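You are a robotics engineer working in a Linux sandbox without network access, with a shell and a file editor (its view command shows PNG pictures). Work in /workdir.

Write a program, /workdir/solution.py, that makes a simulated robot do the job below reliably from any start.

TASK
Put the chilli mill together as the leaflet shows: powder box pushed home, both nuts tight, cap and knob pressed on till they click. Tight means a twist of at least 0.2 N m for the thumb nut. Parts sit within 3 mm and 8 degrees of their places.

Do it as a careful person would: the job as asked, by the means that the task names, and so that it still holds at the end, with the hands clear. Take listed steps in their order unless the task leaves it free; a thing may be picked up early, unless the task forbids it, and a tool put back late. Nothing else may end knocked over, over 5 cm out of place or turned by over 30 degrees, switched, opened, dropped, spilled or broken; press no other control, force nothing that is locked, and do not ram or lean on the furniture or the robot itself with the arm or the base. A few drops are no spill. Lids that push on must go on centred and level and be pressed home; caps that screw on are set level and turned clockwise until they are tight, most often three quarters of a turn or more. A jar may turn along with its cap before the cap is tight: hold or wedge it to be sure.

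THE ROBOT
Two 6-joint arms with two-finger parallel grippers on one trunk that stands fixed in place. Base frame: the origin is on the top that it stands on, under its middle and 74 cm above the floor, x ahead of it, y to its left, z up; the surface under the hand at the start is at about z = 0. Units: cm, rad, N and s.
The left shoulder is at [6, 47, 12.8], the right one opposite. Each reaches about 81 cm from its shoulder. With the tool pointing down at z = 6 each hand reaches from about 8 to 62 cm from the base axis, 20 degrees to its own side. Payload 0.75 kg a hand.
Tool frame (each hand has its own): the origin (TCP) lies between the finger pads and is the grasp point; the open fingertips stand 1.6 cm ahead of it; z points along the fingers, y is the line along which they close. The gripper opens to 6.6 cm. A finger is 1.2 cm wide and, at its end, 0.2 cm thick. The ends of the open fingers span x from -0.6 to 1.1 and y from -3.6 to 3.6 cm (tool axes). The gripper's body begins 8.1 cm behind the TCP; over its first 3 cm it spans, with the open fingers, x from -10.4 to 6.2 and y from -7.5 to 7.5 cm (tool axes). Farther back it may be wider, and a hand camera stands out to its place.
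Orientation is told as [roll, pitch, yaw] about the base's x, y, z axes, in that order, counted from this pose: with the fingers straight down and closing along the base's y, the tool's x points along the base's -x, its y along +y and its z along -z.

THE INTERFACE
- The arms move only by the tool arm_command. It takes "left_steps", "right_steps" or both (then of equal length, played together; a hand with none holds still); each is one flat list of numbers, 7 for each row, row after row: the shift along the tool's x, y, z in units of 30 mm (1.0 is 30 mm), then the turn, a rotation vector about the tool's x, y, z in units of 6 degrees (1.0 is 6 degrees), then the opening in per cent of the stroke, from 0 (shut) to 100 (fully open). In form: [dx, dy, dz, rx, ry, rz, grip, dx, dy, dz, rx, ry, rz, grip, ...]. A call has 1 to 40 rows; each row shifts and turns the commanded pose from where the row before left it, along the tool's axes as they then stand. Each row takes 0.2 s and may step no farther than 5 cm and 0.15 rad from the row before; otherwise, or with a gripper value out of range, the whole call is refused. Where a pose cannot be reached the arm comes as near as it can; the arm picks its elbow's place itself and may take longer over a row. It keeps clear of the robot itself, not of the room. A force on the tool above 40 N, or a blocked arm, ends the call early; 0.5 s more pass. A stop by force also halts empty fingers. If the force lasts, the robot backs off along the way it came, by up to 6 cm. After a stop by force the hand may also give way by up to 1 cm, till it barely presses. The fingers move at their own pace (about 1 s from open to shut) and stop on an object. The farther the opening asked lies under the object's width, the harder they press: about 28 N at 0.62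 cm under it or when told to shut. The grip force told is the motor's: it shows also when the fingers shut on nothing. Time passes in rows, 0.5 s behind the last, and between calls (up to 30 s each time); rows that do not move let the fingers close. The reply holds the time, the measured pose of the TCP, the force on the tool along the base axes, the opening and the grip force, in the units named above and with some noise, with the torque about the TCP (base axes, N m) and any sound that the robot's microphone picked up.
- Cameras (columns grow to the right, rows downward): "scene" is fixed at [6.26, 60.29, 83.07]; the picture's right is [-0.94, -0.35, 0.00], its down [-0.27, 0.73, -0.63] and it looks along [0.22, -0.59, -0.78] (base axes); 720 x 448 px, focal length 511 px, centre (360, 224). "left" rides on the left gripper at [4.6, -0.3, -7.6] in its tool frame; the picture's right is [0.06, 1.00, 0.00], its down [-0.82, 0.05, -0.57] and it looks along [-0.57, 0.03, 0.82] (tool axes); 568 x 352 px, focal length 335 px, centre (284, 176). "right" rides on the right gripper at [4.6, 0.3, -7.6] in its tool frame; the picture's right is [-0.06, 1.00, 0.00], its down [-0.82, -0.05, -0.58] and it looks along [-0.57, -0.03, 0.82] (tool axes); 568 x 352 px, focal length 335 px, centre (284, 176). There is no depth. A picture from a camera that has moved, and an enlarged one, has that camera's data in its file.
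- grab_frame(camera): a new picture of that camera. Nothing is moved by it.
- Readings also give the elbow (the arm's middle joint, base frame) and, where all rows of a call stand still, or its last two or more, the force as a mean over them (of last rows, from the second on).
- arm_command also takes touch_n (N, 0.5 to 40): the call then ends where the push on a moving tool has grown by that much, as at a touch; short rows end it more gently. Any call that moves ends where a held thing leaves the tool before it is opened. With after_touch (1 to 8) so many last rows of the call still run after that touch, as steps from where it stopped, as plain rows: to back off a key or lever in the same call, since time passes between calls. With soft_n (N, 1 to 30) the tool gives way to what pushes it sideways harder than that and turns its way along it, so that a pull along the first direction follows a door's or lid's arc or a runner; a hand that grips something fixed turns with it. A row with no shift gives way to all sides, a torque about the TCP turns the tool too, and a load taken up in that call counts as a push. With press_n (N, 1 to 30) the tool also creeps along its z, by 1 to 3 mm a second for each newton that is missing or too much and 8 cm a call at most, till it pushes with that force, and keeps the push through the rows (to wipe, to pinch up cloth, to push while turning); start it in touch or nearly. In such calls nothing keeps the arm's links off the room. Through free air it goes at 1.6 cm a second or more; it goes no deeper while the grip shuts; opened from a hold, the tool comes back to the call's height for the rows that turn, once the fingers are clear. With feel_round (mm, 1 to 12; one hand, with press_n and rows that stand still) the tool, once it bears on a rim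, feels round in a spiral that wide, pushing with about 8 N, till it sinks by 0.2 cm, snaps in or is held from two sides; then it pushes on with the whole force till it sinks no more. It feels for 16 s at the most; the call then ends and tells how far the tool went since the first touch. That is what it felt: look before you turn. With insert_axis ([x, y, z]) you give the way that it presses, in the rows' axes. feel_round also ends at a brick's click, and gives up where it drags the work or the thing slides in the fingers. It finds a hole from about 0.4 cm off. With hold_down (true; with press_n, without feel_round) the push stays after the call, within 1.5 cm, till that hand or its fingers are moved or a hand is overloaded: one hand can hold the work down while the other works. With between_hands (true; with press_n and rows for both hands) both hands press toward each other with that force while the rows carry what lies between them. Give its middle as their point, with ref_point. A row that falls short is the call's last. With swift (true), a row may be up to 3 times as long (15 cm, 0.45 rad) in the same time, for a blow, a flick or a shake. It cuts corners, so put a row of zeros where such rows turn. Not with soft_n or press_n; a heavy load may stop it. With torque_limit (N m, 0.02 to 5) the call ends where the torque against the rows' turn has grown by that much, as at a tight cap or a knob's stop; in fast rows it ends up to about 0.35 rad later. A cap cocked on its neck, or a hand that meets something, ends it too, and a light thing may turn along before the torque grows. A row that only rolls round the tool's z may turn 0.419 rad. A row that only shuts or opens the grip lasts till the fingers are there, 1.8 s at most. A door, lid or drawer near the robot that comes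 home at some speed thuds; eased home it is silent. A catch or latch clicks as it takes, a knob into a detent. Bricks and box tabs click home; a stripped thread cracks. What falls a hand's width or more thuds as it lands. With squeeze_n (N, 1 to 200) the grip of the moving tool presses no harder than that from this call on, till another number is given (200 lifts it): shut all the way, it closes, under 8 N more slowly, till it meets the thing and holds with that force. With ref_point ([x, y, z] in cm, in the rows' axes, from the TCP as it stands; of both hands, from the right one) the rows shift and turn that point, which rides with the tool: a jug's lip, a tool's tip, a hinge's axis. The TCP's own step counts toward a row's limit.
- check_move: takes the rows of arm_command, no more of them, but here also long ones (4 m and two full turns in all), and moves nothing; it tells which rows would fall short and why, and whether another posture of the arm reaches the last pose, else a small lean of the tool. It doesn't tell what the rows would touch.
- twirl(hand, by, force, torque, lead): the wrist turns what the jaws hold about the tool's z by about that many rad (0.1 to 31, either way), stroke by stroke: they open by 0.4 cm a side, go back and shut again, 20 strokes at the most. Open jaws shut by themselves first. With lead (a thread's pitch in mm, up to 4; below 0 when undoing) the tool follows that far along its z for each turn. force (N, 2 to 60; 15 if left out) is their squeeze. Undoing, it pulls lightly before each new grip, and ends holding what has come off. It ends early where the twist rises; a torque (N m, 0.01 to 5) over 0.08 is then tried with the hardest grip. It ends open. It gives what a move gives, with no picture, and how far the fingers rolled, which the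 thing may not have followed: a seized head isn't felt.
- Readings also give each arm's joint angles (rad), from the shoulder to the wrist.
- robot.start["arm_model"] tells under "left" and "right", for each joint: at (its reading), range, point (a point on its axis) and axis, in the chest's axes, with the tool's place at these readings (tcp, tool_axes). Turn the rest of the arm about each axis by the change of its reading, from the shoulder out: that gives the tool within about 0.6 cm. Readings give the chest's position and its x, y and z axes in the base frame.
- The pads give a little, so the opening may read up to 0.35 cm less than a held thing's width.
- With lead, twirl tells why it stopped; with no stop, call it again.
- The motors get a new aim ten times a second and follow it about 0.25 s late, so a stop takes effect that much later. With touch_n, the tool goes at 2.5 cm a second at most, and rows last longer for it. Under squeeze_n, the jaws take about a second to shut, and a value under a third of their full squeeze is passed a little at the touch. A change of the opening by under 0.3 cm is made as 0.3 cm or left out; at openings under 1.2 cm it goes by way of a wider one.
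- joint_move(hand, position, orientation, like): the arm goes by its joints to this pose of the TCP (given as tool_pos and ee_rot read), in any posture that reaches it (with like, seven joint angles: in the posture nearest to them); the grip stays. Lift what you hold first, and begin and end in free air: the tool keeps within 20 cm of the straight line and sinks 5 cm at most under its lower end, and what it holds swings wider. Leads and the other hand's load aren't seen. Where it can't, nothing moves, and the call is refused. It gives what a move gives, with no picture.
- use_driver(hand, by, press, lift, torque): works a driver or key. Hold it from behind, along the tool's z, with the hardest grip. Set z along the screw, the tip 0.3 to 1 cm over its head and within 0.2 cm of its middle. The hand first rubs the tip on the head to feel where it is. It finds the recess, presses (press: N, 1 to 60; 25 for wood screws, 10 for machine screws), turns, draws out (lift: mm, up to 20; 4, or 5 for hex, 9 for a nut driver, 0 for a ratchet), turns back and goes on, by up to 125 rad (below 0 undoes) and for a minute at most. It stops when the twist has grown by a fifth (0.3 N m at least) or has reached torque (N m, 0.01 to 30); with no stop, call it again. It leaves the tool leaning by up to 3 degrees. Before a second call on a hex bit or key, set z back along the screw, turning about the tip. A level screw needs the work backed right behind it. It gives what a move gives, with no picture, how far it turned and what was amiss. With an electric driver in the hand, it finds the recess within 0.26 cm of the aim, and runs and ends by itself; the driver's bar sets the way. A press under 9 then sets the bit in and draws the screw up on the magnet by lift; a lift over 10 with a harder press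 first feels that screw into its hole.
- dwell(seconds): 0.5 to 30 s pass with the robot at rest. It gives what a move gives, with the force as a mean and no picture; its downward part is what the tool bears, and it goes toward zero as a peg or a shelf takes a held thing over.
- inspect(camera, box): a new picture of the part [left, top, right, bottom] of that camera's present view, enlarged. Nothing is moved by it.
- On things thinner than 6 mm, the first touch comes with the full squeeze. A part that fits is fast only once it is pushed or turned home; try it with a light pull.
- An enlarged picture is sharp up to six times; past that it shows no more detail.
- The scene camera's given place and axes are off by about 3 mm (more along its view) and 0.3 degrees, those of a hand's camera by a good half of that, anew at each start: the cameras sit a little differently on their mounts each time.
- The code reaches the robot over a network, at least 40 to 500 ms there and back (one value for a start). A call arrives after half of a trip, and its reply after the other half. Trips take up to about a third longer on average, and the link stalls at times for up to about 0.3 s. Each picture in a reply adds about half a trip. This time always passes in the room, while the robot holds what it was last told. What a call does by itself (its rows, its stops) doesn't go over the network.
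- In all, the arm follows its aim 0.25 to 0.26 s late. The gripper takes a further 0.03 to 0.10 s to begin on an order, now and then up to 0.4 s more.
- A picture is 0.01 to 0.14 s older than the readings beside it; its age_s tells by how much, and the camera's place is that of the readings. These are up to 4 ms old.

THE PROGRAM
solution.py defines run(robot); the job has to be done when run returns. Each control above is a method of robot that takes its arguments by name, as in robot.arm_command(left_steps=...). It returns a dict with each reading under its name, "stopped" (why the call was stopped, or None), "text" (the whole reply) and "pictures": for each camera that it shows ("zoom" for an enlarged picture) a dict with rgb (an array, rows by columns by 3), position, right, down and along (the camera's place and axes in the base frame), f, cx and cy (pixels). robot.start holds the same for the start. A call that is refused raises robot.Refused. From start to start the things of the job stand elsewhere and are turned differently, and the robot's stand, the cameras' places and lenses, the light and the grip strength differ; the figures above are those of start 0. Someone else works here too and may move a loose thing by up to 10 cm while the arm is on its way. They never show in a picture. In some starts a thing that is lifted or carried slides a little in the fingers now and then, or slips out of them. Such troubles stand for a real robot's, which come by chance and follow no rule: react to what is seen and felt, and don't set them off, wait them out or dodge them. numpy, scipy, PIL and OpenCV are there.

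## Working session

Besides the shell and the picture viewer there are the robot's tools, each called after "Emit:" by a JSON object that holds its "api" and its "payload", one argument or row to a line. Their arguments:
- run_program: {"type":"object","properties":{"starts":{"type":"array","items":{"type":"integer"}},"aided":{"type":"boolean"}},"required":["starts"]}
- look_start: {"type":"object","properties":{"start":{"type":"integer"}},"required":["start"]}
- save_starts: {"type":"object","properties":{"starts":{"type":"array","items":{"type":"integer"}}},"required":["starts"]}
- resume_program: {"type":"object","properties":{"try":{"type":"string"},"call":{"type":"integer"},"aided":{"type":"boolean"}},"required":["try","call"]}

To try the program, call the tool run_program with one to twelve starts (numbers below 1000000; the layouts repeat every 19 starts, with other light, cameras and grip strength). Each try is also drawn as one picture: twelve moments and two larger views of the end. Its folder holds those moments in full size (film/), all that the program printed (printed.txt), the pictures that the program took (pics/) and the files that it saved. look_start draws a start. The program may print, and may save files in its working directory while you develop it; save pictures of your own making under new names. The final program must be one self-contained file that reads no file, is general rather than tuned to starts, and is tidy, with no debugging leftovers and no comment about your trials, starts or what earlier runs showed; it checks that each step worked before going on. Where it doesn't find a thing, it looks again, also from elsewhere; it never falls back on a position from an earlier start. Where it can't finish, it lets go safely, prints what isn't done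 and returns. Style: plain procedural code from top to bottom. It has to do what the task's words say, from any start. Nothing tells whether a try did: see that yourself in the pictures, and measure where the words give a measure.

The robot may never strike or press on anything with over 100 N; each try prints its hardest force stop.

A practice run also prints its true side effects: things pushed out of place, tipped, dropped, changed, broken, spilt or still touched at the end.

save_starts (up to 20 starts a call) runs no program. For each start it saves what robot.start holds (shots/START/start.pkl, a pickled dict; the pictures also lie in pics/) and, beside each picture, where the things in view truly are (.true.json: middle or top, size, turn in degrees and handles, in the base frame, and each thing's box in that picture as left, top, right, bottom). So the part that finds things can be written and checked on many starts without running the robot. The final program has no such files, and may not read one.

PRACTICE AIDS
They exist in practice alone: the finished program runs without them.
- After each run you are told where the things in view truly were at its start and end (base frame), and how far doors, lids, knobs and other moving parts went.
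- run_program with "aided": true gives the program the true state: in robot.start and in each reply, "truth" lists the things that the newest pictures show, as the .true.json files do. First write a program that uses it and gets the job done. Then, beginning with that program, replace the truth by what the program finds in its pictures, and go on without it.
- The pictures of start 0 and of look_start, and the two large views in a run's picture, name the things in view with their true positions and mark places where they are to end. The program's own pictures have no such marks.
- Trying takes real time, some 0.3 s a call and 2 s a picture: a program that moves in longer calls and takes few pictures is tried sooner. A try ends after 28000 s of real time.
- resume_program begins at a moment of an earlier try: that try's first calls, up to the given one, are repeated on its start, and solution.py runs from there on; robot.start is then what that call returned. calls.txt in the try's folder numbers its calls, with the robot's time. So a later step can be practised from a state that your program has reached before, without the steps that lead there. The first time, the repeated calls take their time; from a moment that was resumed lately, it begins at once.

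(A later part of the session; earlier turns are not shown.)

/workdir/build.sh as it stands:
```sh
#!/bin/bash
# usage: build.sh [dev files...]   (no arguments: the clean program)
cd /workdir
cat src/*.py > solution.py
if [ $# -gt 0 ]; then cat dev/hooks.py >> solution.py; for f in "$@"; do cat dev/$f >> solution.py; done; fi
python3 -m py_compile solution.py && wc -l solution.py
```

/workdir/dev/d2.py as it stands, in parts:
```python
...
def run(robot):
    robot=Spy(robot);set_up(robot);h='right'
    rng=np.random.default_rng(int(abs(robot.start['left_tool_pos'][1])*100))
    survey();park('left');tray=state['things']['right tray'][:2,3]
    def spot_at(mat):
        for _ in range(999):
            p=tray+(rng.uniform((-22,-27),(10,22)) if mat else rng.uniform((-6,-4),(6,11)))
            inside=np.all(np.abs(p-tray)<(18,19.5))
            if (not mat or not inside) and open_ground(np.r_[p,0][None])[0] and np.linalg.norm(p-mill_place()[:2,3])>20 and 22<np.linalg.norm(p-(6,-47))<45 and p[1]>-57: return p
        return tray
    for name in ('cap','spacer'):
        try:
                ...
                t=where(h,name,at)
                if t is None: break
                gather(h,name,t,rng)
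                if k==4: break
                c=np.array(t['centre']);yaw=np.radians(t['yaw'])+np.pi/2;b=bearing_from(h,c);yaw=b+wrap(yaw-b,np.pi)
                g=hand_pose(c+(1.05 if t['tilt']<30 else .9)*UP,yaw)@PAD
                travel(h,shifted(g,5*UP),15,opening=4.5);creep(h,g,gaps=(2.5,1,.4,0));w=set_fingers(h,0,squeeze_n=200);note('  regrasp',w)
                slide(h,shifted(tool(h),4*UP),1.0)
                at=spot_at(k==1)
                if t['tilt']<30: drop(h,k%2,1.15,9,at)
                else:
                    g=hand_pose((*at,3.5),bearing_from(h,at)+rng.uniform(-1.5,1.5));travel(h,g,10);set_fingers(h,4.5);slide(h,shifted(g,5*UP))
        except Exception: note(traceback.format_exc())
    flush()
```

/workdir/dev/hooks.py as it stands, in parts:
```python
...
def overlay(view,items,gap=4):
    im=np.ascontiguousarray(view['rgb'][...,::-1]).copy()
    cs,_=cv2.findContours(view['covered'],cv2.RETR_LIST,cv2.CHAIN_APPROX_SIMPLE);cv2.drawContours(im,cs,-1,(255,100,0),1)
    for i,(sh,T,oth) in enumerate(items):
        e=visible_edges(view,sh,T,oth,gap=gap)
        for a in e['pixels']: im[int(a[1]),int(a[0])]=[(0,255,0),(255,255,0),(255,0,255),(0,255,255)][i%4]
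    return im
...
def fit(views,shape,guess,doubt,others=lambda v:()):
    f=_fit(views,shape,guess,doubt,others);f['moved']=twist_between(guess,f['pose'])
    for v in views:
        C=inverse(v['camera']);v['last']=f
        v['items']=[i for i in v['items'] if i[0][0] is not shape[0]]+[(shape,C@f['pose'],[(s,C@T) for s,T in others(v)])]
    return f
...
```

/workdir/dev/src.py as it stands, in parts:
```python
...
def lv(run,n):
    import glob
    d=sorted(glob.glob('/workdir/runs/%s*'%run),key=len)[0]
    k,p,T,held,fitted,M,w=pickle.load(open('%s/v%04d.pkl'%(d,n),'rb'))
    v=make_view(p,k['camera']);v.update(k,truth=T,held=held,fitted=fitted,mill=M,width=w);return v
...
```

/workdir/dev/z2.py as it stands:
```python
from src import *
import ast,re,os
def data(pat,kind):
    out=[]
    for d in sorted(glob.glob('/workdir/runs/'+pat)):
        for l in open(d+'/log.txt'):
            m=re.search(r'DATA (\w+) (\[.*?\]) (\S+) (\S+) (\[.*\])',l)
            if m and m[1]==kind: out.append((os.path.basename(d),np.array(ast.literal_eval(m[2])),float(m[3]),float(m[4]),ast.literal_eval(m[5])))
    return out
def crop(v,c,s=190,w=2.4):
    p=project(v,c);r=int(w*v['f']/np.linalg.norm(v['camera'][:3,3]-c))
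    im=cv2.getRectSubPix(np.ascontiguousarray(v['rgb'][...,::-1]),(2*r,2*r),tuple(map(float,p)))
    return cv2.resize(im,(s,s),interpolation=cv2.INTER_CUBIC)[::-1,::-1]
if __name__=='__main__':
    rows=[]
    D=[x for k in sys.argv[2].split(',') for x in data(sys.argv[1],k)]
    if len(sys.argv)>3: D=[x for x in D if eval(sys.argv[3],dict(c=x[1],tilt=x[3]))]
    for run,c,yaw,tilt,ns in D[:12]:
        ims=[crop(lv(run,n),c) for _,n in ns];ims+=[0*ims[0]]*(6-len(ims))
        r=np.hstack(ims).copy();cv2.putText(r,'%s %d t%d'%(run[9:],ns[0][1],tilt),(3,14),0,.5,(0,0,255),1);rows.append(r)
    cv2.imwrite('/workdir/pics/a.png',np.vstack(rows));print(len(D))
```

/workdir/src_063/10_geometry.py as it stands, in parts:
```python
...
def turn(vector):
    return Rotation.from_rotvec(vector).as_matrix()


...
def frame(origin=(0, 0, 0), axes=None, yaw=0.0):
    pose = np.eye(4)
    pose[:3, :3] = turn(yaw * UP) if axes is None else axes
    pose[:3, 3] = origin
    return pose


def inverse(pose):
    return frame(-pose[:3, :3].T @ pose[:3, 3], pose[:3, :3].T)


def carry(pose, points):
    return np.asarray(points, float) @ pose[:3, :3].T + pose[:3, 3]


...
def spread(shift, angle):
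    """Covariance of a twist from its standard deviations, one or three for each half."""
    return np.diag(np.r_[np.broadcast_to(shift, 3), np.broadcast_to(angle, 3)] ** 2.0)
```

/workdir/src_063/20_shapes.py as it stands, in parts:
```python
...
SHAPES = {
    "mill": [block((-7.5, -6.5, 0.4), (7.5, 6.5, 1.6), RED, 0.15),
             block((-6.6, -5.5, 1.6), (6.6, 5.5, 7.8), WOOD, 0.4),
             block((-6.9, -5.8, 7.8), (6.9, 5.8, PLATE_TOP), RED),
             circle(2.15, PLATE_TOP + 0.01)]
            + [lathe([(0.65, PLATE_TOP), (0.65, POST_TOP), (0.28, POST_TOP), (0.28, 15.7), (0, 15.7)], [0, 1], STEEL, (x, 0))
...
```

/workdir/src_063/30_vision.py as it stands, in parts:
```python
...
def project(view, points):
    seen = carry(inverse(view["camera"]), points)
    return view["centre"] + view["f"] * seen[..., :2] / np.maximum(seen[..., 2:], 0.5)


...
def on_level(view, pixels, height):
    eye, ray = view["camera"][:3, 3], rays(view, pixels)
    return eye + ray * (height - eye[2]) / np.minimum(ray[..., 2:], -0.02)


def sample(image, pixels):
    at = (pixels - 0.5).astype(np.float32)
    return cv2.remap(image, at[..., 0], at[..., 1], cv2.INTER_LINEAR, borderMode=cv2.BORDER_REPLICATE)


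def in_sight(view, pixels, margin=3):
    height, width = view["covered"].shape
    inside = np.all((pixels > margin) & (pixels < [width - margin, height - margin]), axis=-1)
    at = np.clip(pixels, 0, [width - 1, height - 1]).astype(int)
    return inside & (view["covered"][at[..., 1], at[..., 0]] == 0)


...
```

View /workdir/pics/a.png

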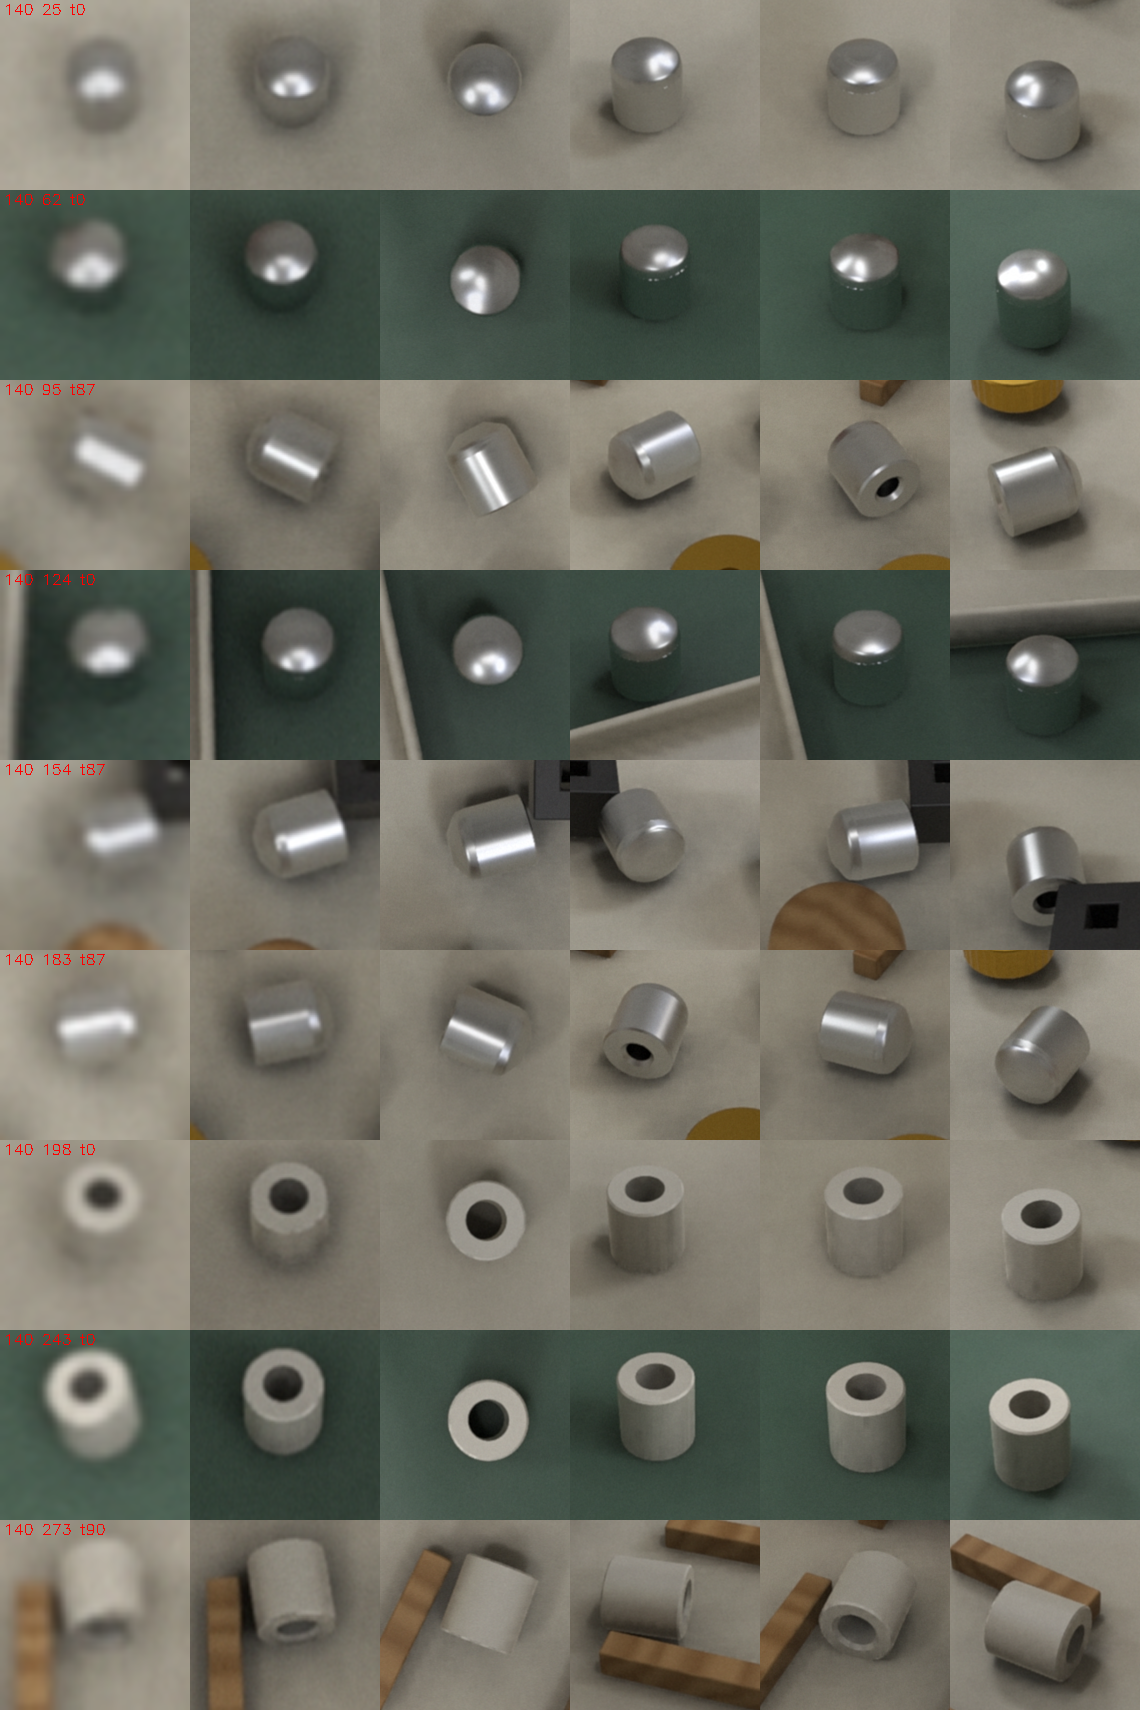

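```bash
cd /workdir && sed -i "s/    survey();park('left');tray/    survey();place_mill();park('left');tray/; s/at=spot_at(k==1)/at=spot_at(k in(1,3))/; s/inside=np.all(np.abs(p-tray)<(18,19.5))/inside=np.all(np.abs(p-tray)<(19,20.5))/" dev/d2.py && ./build.sh d2.py
```

```text
2418 solution.py
```

Emit:
{"api": "run_program", "payload": {
  "starts": [124,128,135,152,136],
  "aided": true
}}

```text
start 124: the program ran to its end; ended at 675 s after 378 calls; force stops 5, the hardest at 51 N; side effects: none; picture: runs/065_start124/film.png
truly, at the start (base frame, cm): chilli mill middle [31.2, 9.6, 7.9], turned -27.0 degrees; powder box middle [24.2, 30.3, 2.4], turned -93.0 degrees; burr spindle middle [38.2, 26.9, 7.5], turned -93.0 degrees; ring burr middle [24.1, 42.3, 1.5], turned -93.0 degrees; brass hopper middle [36.5, 40.0, 2.8], turned -93.0 degrees; red bridge bar middle [40.0, -16.0, 1.6], turned -90.0 degrees; white spacer middle [24.0, -24.0, 1.4], turned -90.0 degrees; black crank middle [40.4, -34.4, 1.8], turned 171.0 degrees; thumb nut middle [24.0, -11.0, 1.1], turned -90.0 degrees; thumb nut middle [24.0, -17.5, 1.1], turned -90.0 degrees; domed cap middle [24.0, -30.0, 1.4], turned -90.0 degrees; wooden crank knob middle [33.5, -29.0, 2.2], turned -90.0 degrees; crank tray middle [31.5, -21.0, 0.7], turned -90.0 degrees; burr tray middle [30.8, 37.4, 1.2], turned -93.0 degrees; leaflet middle [58.6, 8.0, 13.3], turned -91.0 degrees
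truly, at the end (base frame, cm): chilli mill middle [18.5, 1.9, 7.9], turned 176.0 degrees; powder box middle [24.2, 30.3, 2.4], turned -93.0 degrees; burr spindle middle [38.2, 26.9, 7.5], turned -93.0 degrees; ring burr middle [24.1, 42.3, 1.5], turned -93.0 degrees; brass hopper middle [36.5, 40.0, 2.8], turned -93.0 degrees; red bridge bar middle [40.1, -15.9, 1.6], turned -90.0 degrees; white spacer middle [36.7, -46.1, 0.9], turned -82.0 degrees; black crank middle [40.6, -34.3, 1.8], turned 171.0 degrees; thumb nut middle [24.1, -10.9, 1.1], turned -90.0 degrees; thumb nut middle [23.1, -18.2, 1.1], turned -96.0 degrees; domed cap middle [16.3, -26.8, 0.9], turned 51.0 degrees; wooden crank knob middle [32.8, -29.4, 1.6], turned -57.0 degrees; top lunch tin middle [15.5, -63.5, 2.3], turned -90.0 degrees; burr tray middle [30.8, 37.4, 1.2], turned -93.0 degrees; leaflet middle [52.4, -88.0, 13.3], turned -90.0 degrees; crank tray middle [31.7, -20.9, 0.7], turned -90.0 degrees

start 128: the program ran to its end; ended at 676 s after 402 calls; force stops 1, the hardest at 56 N; side effects: none; picture: runs/065_start128/film.png
truly, at the start (base frame, cm): chilli mill middle [37.4, 4.2, 7.9], turned -102.0 degrees; powder box middle [25.3, 25.3, 2.4], turned -92.0 degrees; burr spindle middle [39.3, 22.3, 7.5], turned -92.0 degrees; brass hopper middle [37.3, 35.4, 2.8], turned -92.0 degrees; red bridge bar middle [40.0, -21.0, 1.6], turned -90.0 degrees; white spacer middle [24.0, -29.0, 1.4], turned -90.0 degrees; black crank middle [34.9, -43.3, 2.4], turned -110.0 degrees; thumb nut middle [24.0, -16.0, 1.1], turned -90.0 degrees; thumb nut middle [24.0, -22.5, 1.1], turned -90.0 degrees; domed cap middle [24.0, -35.0, 1.4], turned -90.0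 degrees; wooden crank knob middle [33.5, -34.0, 2.2], turned -90.0 degrees; crank tray middle [31.5, -26.0, 0.7], turned -90.0 degrees; leaflet middle [57.6, 3.2, 13.3], turned -90.0 degrees; burr tray middle [31.7, 32.6, 1.2], turned -92.0 degrees
truly, at the end (base frame, cm): chilli mill middle [19.9, -1.1, 7.9], turned 170.0 degrees; powder box middle [25.3, 25.3, 2.4], turned -92.0 degrees; burr spindle middle [39.3, 22.3, 7.5], turned -92.0 degrees; ring burr middle [24.8, 37.3, 1.5], turned -92.0 degrees; brass hopper middle [37.3, 35.4, 2.8], turned -92.0 degrees; red bridge bar middle [40.0, -21.9, 1.6], turned -87.0 degrees; white spacer middle [40.7, -51.9, 0.9], turned -34.0 degrees; black crank middle [35.7, -43.9, 2.4], turned -116.0 degrees; thumb nut middle [23.7, -17.3, 1.1], turned -91.0 degrees; thumb nut middle [23.8, -22.3, 1.7], turned -176.0 degrees; domed cap middle [40.4, -44.6, 0.9], turned -65.0 degrees; wooden crank knob middle [33.1, -32.4, 1.6], turned -140.0 degrees; top lunch tin middle [15.5, -68.5, 2.3], turned -90.0 degrees; burr tray middle [31.7, 32.6, 1.2], turned -92.0 degrees; crank tray middle [31.4, -26.7, 0.7], turned -88.0 degrees; rice tin middle [1.5, -68.5, 2.3], turned -90.0 degrees

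start 135: the program ran to its end; ended at 615 s after 391 calls; force stops 2, the hardest at 48 N; side effects: none; picture: runs/065_start135/film.png
truly, at the start (base frame, cm): chilli mill middle [36.9, -2.2, 7.9], turned 131.0 degrees; powder box middle [30.0, 20.3, 2.4], turned -87.0 degrees; burr spindle middle [44.1, 18.4, 7.5], turned -87.0 degrees; ring burr middle [28.5, 32.3, 1.5], turned -87.0 degrees; brass hopper middle [41.1, 31.3, 2.8], turned -87.0 degrees; red bridge bar middle [45.0, -28.0, 1.6], turned -89.0 degrees; white spacer middle [29.1, -36.2, 1.4], turned -89.0 degrees; black crank middle [51.7, -30.4, 2.4], turned -52.0 degrees; thumb nut middle [28.9, -23.2, 1.1], turned -89.0 degrees; thumb nut middle [29.0, -29.7, 1.1], turned -89.0 degrees; domed cap middle [29.2, -42.2, 1.4], turned -89.0 degrees; wooden crank knob middle [38.7, -41.1, 2.2], turned -89.0 degrees; crank tray middle [36.6, -33.1, 0.7], turned -89.0 degrees; burr tray middle [35.7, 28.1, 1.2], turned -87.0 degrees; leaflet middle [63.2, -1.3, 13.3], turned -91.0 degrees
truly, at the end (base frame, cm): chilli mill middle [18.5, -0.5, 7.9], turned 170.0 degrees; powder box middle [30.0, 20.3, 2.4], turned -87.0 degrees; burr spindle middle [44.1, 18.4, 7.5], turned -87.0 degrees; ring burr middle [28.5, 32.3, 1.5], turned -87.0 degrees; brass hopper middle [41.1, 31.3, 2.8], turned -87.0 degrees; red bridge bar middle [45.1, -28.4, 1.6], turned -89.0 degrees; white spacer middle [33.5, -53.9, 0.9], turned 92.0 degrees; black crank middle [51.9, -30.7, 2.4], turned -52.0 degrees; thumb nut middle [29.0, -23.6, 1.1], turned -89.0 degrees; thumb nut middle [29.1, -30.1, 1.1], turned -89.0 degrees; domed cap middle [31.3, -54.1, 0.9], turned -136.0 degrees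; wooden crank knob middle [38.8, -41.5, 2.2], turned -89.0 degrees; top lunch tin middle [20.5, -73.5, 2.3], turned -90.0 degrees; rice tin middle [6.5, -73.5, 2.3], turned -90.0 degrees; crank tray middle [36.6, -33.5, 0.7], turned -89.0 degrees; burr tray middle [35.7, 28.1, 1.2], turned -87.0 degrees

start 152: the program ran to its end; ended at 648 s after 390 calls; force stops 1, the hardest at 52 N; side effects: none; picture: runs/065_start152/film.png
truly, at the start (base frame, cm): chilli mill middle [30.4, 2.6, 7.9], turned 81.0 degrees; powder box middle [30.0, 23.4, 2.4], turned -91.0 degrees; burr spindle middle [44.1, 20.7, 7.5], turned -91.0 degrees; ring burr middle [29.3, 35.4, 1.5], turned -91.0 degrees; brass hopper middle [41.7, 33.8, 2.8], turned -91.0 degrees; red bridge bar middle [45.1, -20.5, 1.6], turned -89.0 degrees; white spacer middle [29.3, -28.8, 1.4], turned -89.0 degrees; black crank middle [39.5, -37.9, 2.1], turned 162.0 degrees; thumb nut middle [29.0, -15.8, 1.1], turned -89.0 degrees; thumb nut middle [29.1, -22.3, 1.1], turned -89.0 degrees; domed cap middle [29.4, -34.8, 1.4], turned -89.0 degrees; wooden crank knob middle [38.9, -33.6, 2.2], turned -89.0 degrees; crank tray middle [36.7, -25.6, 0.7], turned -89.0 degrees; burr tray middle [36.2, 30.8, 1.2], turned -91.0 degrees; leaflet middle [62.7, 1.4, 13.3], turned -90.0 degrees
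truly, at the end (base frame, cm): chilli mill middle [19.3, -1.2, 7.9], turned 174.0 degrees; powder box middle [30.0, 23.4, 2.4], turned -91.0 degrees; burr spindle middle [44.1, 20.7, 7.5], turned -91.0 degrees; ring burr middle [29.3, 35.4, 1.5], turned -91.0 degrees; brass hopper middle [41.7, 33.8, 2.8], turned -91.0 degrees; red bridge bar middle [45.1, -20.4, 1.6], turned -89.0 degrees; white spacer middle [16.8, -27.5, 0.9], turned 14.0 degrees; black crank middle [39.6, -37.9, 2.1], turned 162.0 degrees; thumb nut middle [29.0, -15.8, 1.1], turned -89.0 degrees; thumb nut middle [29.2, -22.3, 1.1], turned -89.0 degrees; wooden crank knob middle [38.9, -33.6, 2.2], turned -89.0 degrees; crank tray middle [36.7, -25.6, 0.7], turned -89.0 degrees; burr tray middle [36.2, 30.8, 1.2], turned -91.0 degrees

start 136: the program ran to its end; ended at 666 s after 389 calls; force stops 3, the hardest at 59 N; side effects: none; picture: runs/065_start136/film.png
truly, at the start (base frame, cm): chilli mill middle [31.1, 2.4, 7.9], turned -57.0 degrees; powder box middle [26.1, 24.9, 2.4], turned -90.0 degrees; burr spindle middle [40.2, 22.3, 7.5], turned -90.0 degrees; ring burr middle [25.2, 36.9, 1.5], turned -90.0 degrees; brass hopper middle [37.7, 35.3, 2.8], turned -90.0 degrees; red bridge bar middle [40.0, -21.0, 1.6], turned -90.0 degrees; white spacer middle [24.0, -29.0, 1.4], turned -90.0 degrees; black crank middle [32.9, -25.5, 2.1], turned 30.0 degrees; thumb nut middle [24.0, -16.0, 1.1], turned -90.0 degrees; thumb nut middle [24.0, -22.5, 1.1], turned -90.0 degrees; domed cap middle [24.0, -35.0, 1.4], turned -90.0 degrees; wooden crank knob middle [33.5, -34.0, 2.2], turned -90.0 degrees; crank tray middle [31.5, -26.0, 0.7], turned -90.0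 degrees; burr tray middle [32.2, 32.4, 1.2], turned -90.0 degrees; leaflet middle [57.5, 3.5, 13.3], turned -90.0 degrees
truly, at the end (base frame, cm): chilli mill middle [18.1, -1.0, 7.9], turned 171.0 degrees; powder box middle [26.1, 24.9, 2.4], turned -90.0 degrees; burr spindle middle [40.2, 22.3, 7.5], turned -90.0 degrees; brass hopper middle [37.7, 35.3, 2.8], turned -90.0 degrees; red bridge bar middle [40.0, -21.0, 1.6], turned -90.0 degrees; white spacer middle [35.6, -49.3, 0.9], turned 83.0 degrees; black crank middle [32.8, -25.3, 1.8], turned 21.0 degrees; thumb nut middle [23.9, -17.8, 1.1], turned -134.0 degrees; thumb nut middle [24.0, -22.5, 1.1], turned -90.0 degrees; domed cap middle [25.8, -16.3, 1.3], turned -146.0 degrees; wooden crank knob middle [33.5, -34.0, 2.2], turned -90.0 degrees; top lunch tin middle [15.5, -68.5, 2.3], turned -90.0 degrees; burr tray middle [32.2, 32.4, 1.2], turned -90.0 degrees; crank tray middle [31.5, -26.0, 0.7], turned -90.0 degrees; rice tin middle [1.5, -68.5, 2.3], turned -90.0 degrees
```

```bash
cd /workdir/dev && python3 - <<'E'
from z2 import *
for k in ('cap','spacer'):
    D=data('06[45]*',k);print(k,len(D),'lying tray',sum(t>30 and c[2]>1.1 for _,c,_,t,_ in D),'lying mat',sum(t>30 and c[2]<=1.1 for _,c,_,t,_ in D),sorted(set(t for _,_,_,t,_ in D)))
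E
python3 z2.py '065*' cap 'tilt>30'
```

```text
cap 40 lying tray 14 lying mat 9 [0.0, 87.0, 89.0, 90.0]
spacer 37 lying tray 12 lying mat 9 [0.0, 90.0]
20
```

View /workdir/pics/a.png

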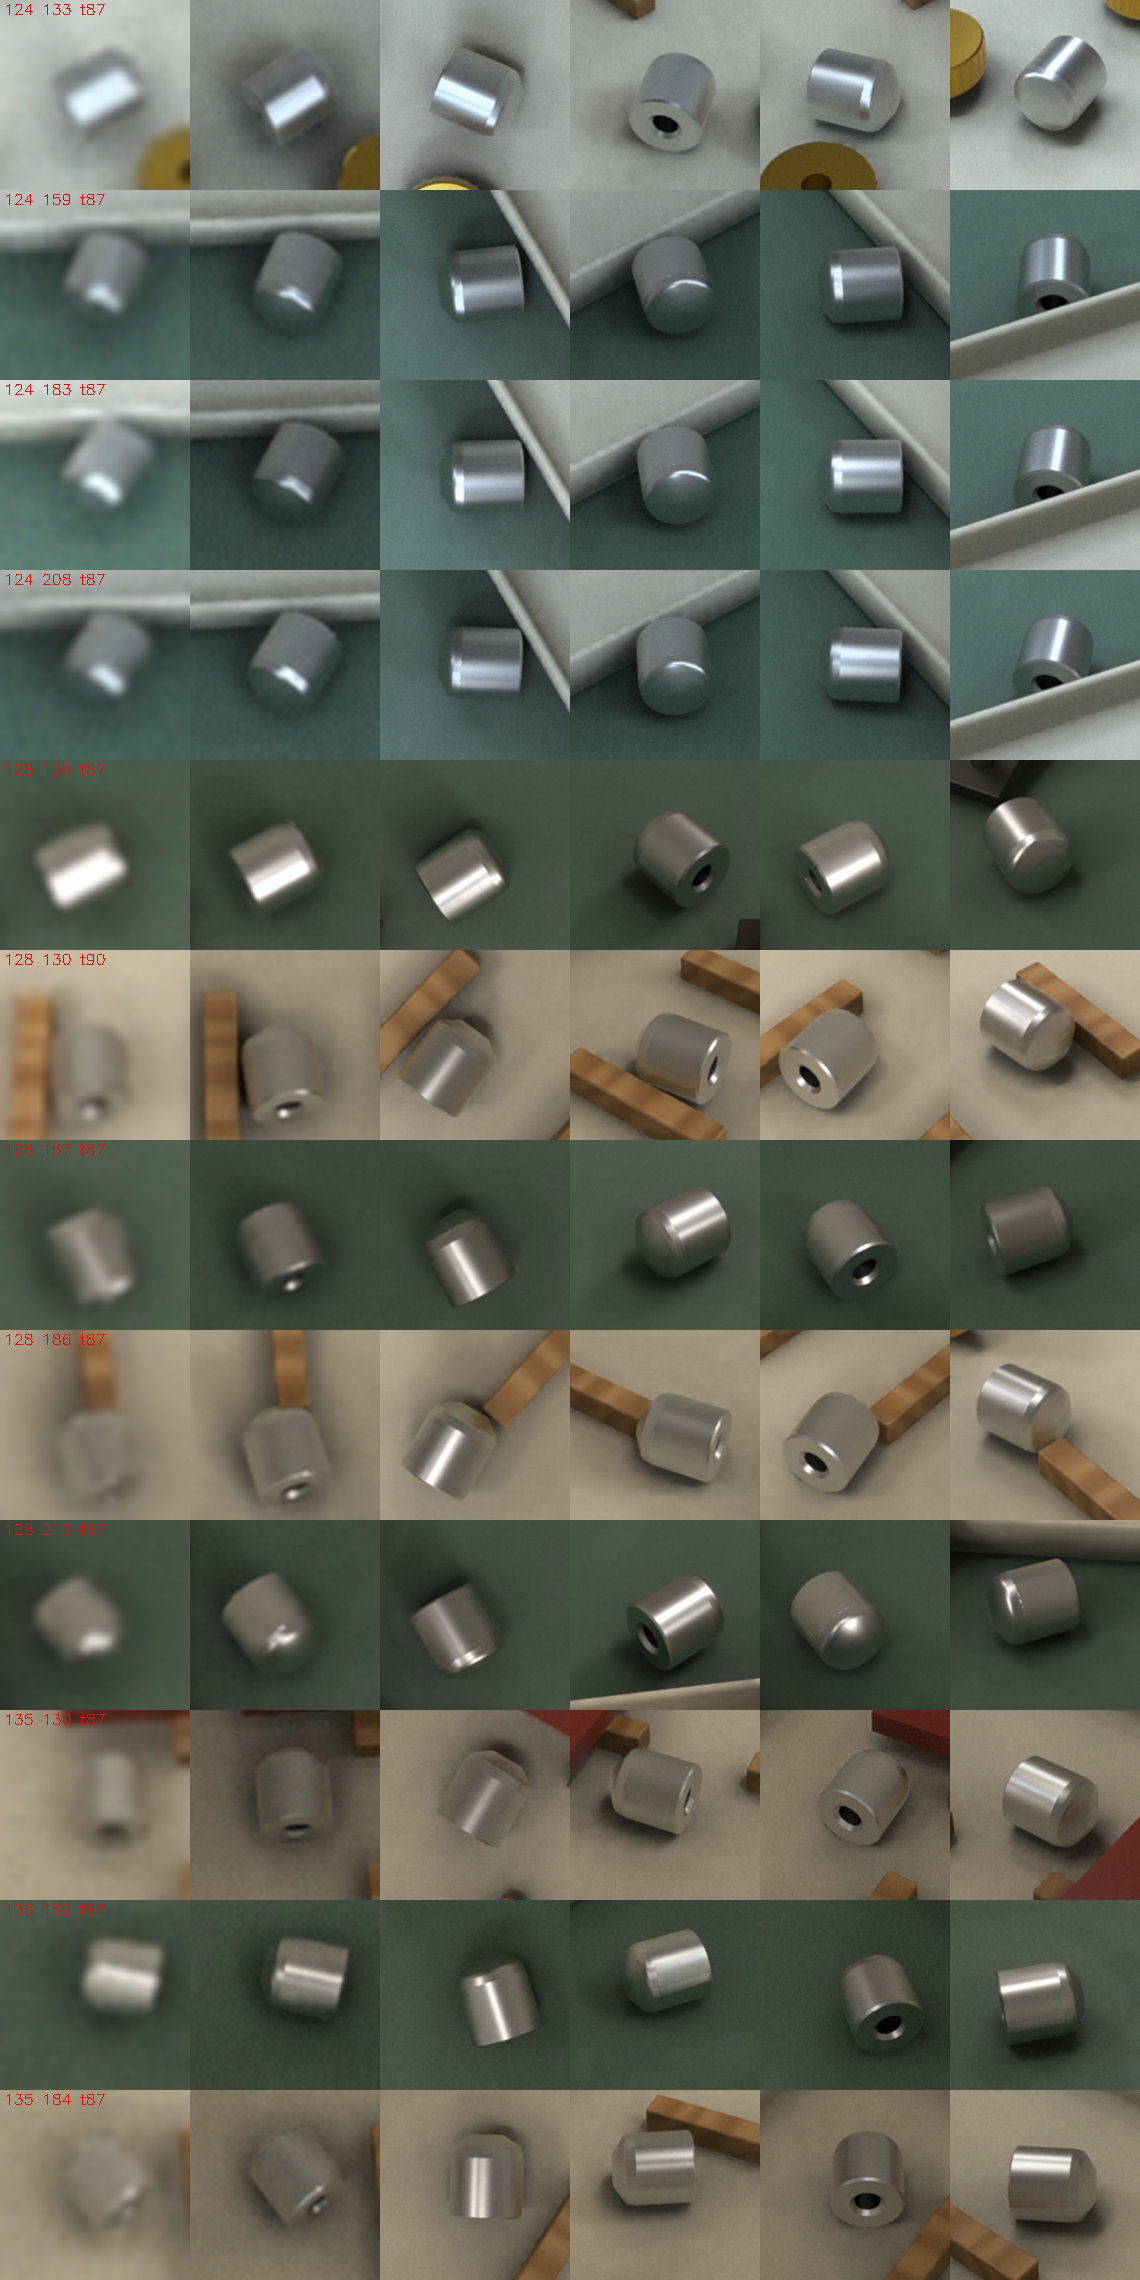

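```bash
cd /workdir/dev && cat > b1.py <<'E'
from z2 import *
import itertools
S=[]
for k in ('cap','spacer'):
    for run,c,yaw,tilt,ns in data('06[45]*',k):
        for n in (ns[0][1],ns[1][1]-1):
            if not os.path.exists('/workdir/runs/%s/v%04d.pkl'%(run,n)): continue
            v=lv(run,n)
            if in_sight(v,project(v,c),12): S.append((k,run,n,c,tilt,v))
def allowed_of(v):
    T=v['truth'];mid=(np.array(T['crank tray']['centre'])+T['burr tray']['centre'])/2
    def ok(p):
        a=p-mid;bad=(a[...,0]>16)&(np.abs(a[...,1])<29)|(np.abs(carry(inverse(v['mill']),p)[...,:2])<(7.5,6.5)).all(-1)|(np.linalg.norm(p[...,:2]-(6,-47),axis=-1)<11)
        return ~bad&(p[...,0]>4)&(p[...,0]<60)&(np.abs(p[...,1])<60)
    return ok
def blobs(view,allowed,count=12,R=1.2,q=25,sig=.3,inner=.4):
    h,w=view['covered'].shape
    pixels=np.mgrid[4:w-4:2,4:h-4:2].reshape(2,-1).T.astype(float)
    spots=on_level(view,pixels,1.2);keep=allowed(spots)&in_sight(view,pixels,8);spots,pixels=spots[keep],pixels[keep]
    scale=view['f']/np.linalg.norm(spots-view['camera'][:3,3],axis=1)
    soft=cv2.GaussianBlur(view['tones']-view['white'].astype(np.float32),(0,0),sig*np.median(scale)*.6)
    ang=np.arange(12)*np.pi/6;ring=np.c_[np.cos(ang),np.sin(ang)]
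    def at(r): 
        P=pixels[:,None]+r*scale[:,None,None]*ring
        return np.concatenate([sample(soft,P[i:i+30000]) for i in range(0,len(P),30000)])
    mid=at(inner);out=at(R)
    core=mid.mean(1)
    score=np.percentile(core[:,None,0]-out[...,0],q,axis=1)
    score*=(np.abs(core[:,1])<.14)&(np.abs(core[:,2]+.03)<.2)
    best=[]
    for i in np.argsort(-score)[:3000]:
        if len(best)<count and all(np.linalg.norm(spots[i]-b[1])>2 for b in best): best.append((score[i],spots[i]))
    return best
def evaluate(fn,verbose=False):
    ranks=[]
    for k,run,n,c,tilt,v in S:
        B=fn(v,allowed_of(v));o=np.array(v['truth']['domed cap' if k=='spacer' else 'white spacer']['centre'])
        B=[b for b in B if np.linalg.norm((b[1]-o)[:2])>1.8 or np.linalg.norm((b[1]-c)[:2])<1.5]
        r=next((i for i,b in enumerate(B) if np.linalg.norm((b[1]-c)[:2])<1.6),99);ranks.append(r)
        if verbose and r>1: print(k,run[9:],n,tilt,'tray' if c[2]>1.15 else 'mat',r,'%.3f'%B[r][0] if r<99 else '',np.array([b[0] for b in B[:6]]))
    r=np.array(ranks);return len(r),[(r<=x).mean().round(2) for x in (0,1,3,6,11)]
if __name__=='__main__':
    for R,q,inner in itertools.product((1.1,1.3),(10,25),(.3,.5)):
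        print(R,q,inner,evaluate(lambda v,a:blobs(v,a,R=R,q=q,inner=inner)))
    evaluate(blobs,True)
E
time python3 b1.py 2>&1 | sed 's/np.float64//g'
```

```text
1.1 10 0.3 (154, [(0.64), (0.79), (0.84), (0.88), (0.88)])
1.1 10 0.5 (154, [(0.72), (0.77), (0.77), (0.77), (0.78)])
1.1 25 0.3 (154, [(0.64), (0.76), (0.89), (0.92), (0.95)])
1.1 25 0.5 (154, [(0.65), (0.73), (0.79), (0.84), (0.84)])
1.3 10 0.3 (154, [(0.66), (0.77), (0.85), (0.86), (0.86)])
1.3 10 0.5 (154, [(0.65), (0.66), (0.67), (0.68), (0.69)])
1.3 25 0.3 (154, [(0.61), (0.71), (0.8), (0.86), (0.9)])
1.3 25 0.5 (154, [(0.58), (0.66), (0.69), (0.72), (0.72)])
cap 124 25 0.0 tray 99  [0.16 0.07 0.05 0.04 0.04 0.04]
cap 128 25 0.0 tray 3 0.037 [0.06 0.05 0.05 0.04 0.02 0.02]
cap 135 25 0.0 tray 4 0.043 [0.14 0.1  0.06 0.05 0.04 0.04]
cap 140 183 87.0 tray 2 0.257 [0.57 0.27 0.26 0.16 0.03 0.03]
cap 152 25 0.0 tray 3 0.049 [0.08 0.08 0.07 0.05 0.04 0.04]
cap 124 67 0.0 tray 99  [0.11 0.1  0.05 0.04 0.03 0.03]
cap 124 69 0.0 tray 2 0.101 [0.2  0.14 0.1  0.09 0.08 0.08]
cap 128 130 90.0 tray 99  [0.09 0.06 0.04 0.03 0.03 0.03]
cap 128 132 90.0 tray 99  [0.42 0.28 0.06 0.05 0.04 0.04]
cap 128 186 87.0 tray 99  [0.11 0.09 0.04 0.03 0.03 0.03]
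cap 128 188 87.0 tray 99  [0.04 0.04 0.04 0.03 0.03 0.03]
cap 135 56 0.0 tray 2 0.079 [0.15 0.09 0.08 0.06 0.04 0.04]
cap 135 186 87.0 tray 3 0.045 [0.12 0.05 0.05 0.04 0.04 0.03]
cap 136 171 87.0 tray 99  [0.08 0.04 0.04 0.03 0.03 0.03]
cap 136 198 87.0 tray 8 0.027 [0.07 0.05 0.04 0.03 0.03 0.03]
cap 136 221 87.0 tray 99  [0.36 0.12 0.09 0.06 0.05 0.04]
cap 136 223 87.0 tray 2 0.039 [0.12 0.04 0.04 0.03 0.03 0.03]
cap 152 56 0.0 tray 2 0.067 [0.11 0.1  0.07 0.06 0.05 0.05]
cap 152 187 87.0 tray 4 0.075 [0.53 0.14 0.11 0.08 0.07 0.03]
spacer 124 42 0.0 tray 99  [0.18 0.18 0.11 0.08 0.08 0.08]
spacer 124 44 0.0 tray 4 0.065 [0.14 0.12 0.1  0.1  0.07 0.05]
spacer 128 42 0.0 tray 3 0.036 [0.3  0.29 0.04 0.04 0.03 0.03]
spacer 135 42 0.0 tray 99  [0.16 0.11 0.07 0.06 0.04 0.04]
spacer 135 44 0.0 tray 4 0.041 [0.12 0.09 0.04 0.04 0.04 0.04]
spacer 140 198 0.0 tray 99  [0.05 0.05 0.04 0.04 0.04 0.03]
spacer 140 200 0.0 tray 99  [0.15 0.05 0.05 0.04 0.03 0.03]
spacer 140 273 90.0 tray 2 0.180 [0.33 0.18 0.18 0.17 0.08 0.04]
spacer 152 42 0.0 tray 99  [0.1  0.08 0.06 0.04 0.04 0.04]
spacer 152 44 0.0 tray 3 0.077 [0.08 0.08 0.08 0.08 0.05 0.05]
spacer 124 223 0.0 tray 99  [0.3  0.13 0.11 0.1  0.08 0.07]
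spacer 124 225 0.0 tray 99  [0.13 0.09 0.09 0.04 0.03 0.03]
spacer 124 292 90.0 tray 3 0.086 [0.21 0.11 0.1  0.09 0.05 0.04]
spacer 124 294 90.0 tray 4 0.070 [0.14 0.13 0.08 0.07 0.07 0.07]
spacer 124 315 90.0 tray 99  [0.13 0.11 0.05 0.05 0.03 0.03]
spacer 124 317 90.0 tray 99  [0.14 0.11 0.1  0.09 0.05 0.05]
spacer 124 338 90.0 tray 2 0.102 [0.14 0.14 0.1  0.09 0.06 0.04]
spacer 128 230 0.0 tray 5 0.032 [0.1  0.08 0.07 0.04 0.04 0.03]
spacer 135 224 0.0 tray 99  [0.08 0.07 0.06 0.05 0.04 0.03]
spacer 135 226 0.0 tray 99  [0.1  0.07 0.05 0.04 0.03 0.03]
spacer 136 236 0.0 tray 2 0.031 [0.06 0.04 0.03 0.02 0.02 0.02]
spacer 136 238 0.0 tray 9 0.018 [0.19 0.03 0.03 0.02 0.02 0.02]
spacer 152 231 0.0 tray 99  [0.12 0.11 0.05 0.05 0.04 0.04]
spacer 152 233 0.0 tray 3 0.043 [0.09 0.08 0.07 0.04 0.04 0.04]
real	0m42.726s
user	0m41.146s
sys	0m5.028s
```

```bash
cd /workdir/dev && cat > z3.py <<'E'
from z2 import *
ims=[]
D={(r[9:],ns[0][1]):(r,c,y,ns) for r,c,y,t,ns in data('06[45]*','cap')}
for key,i in ((('135',184),2),(('135',184),4),(('128',130),2),(('128',130),4),(('124',133),4),(('128',186),3)):
    r,c,y,ns=D[key];v=lv(r,ns[i][1]);best=None
    for h in (0,np.pi):
        P=frame(c,yaw=np.radians(y)+h)@frame(axes=turn([1.52,0,0]))@frame((0,0,-1))
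        f=fit([v],SHAPES['cap'],P,spread(.3,.06))
        if best is None or f['share']>best['share']: best=f
    P=best['pose'];k=5;im=overlay(v,[(SHAPES['cap'],P)],k,gap=4)
    p=project(v,carry(P,(0,0,1)))*k
    ims.append(cv2.getRectSubPix(im,(600,600),tuple(map(float,p)))[::-1,::-1]);print(best['share'])
cv2.imwrite('/workdir/pics/a.png',np.vstack([np.hstack(ims[:3]),np.hstack(ims[3:])]))
E
python3 z3.py
```

```text
0.763162391000726
0.714025124427403
0.8914978652680169
0.9544689246136124
0.8993904642838995
0.6924016002296677
```

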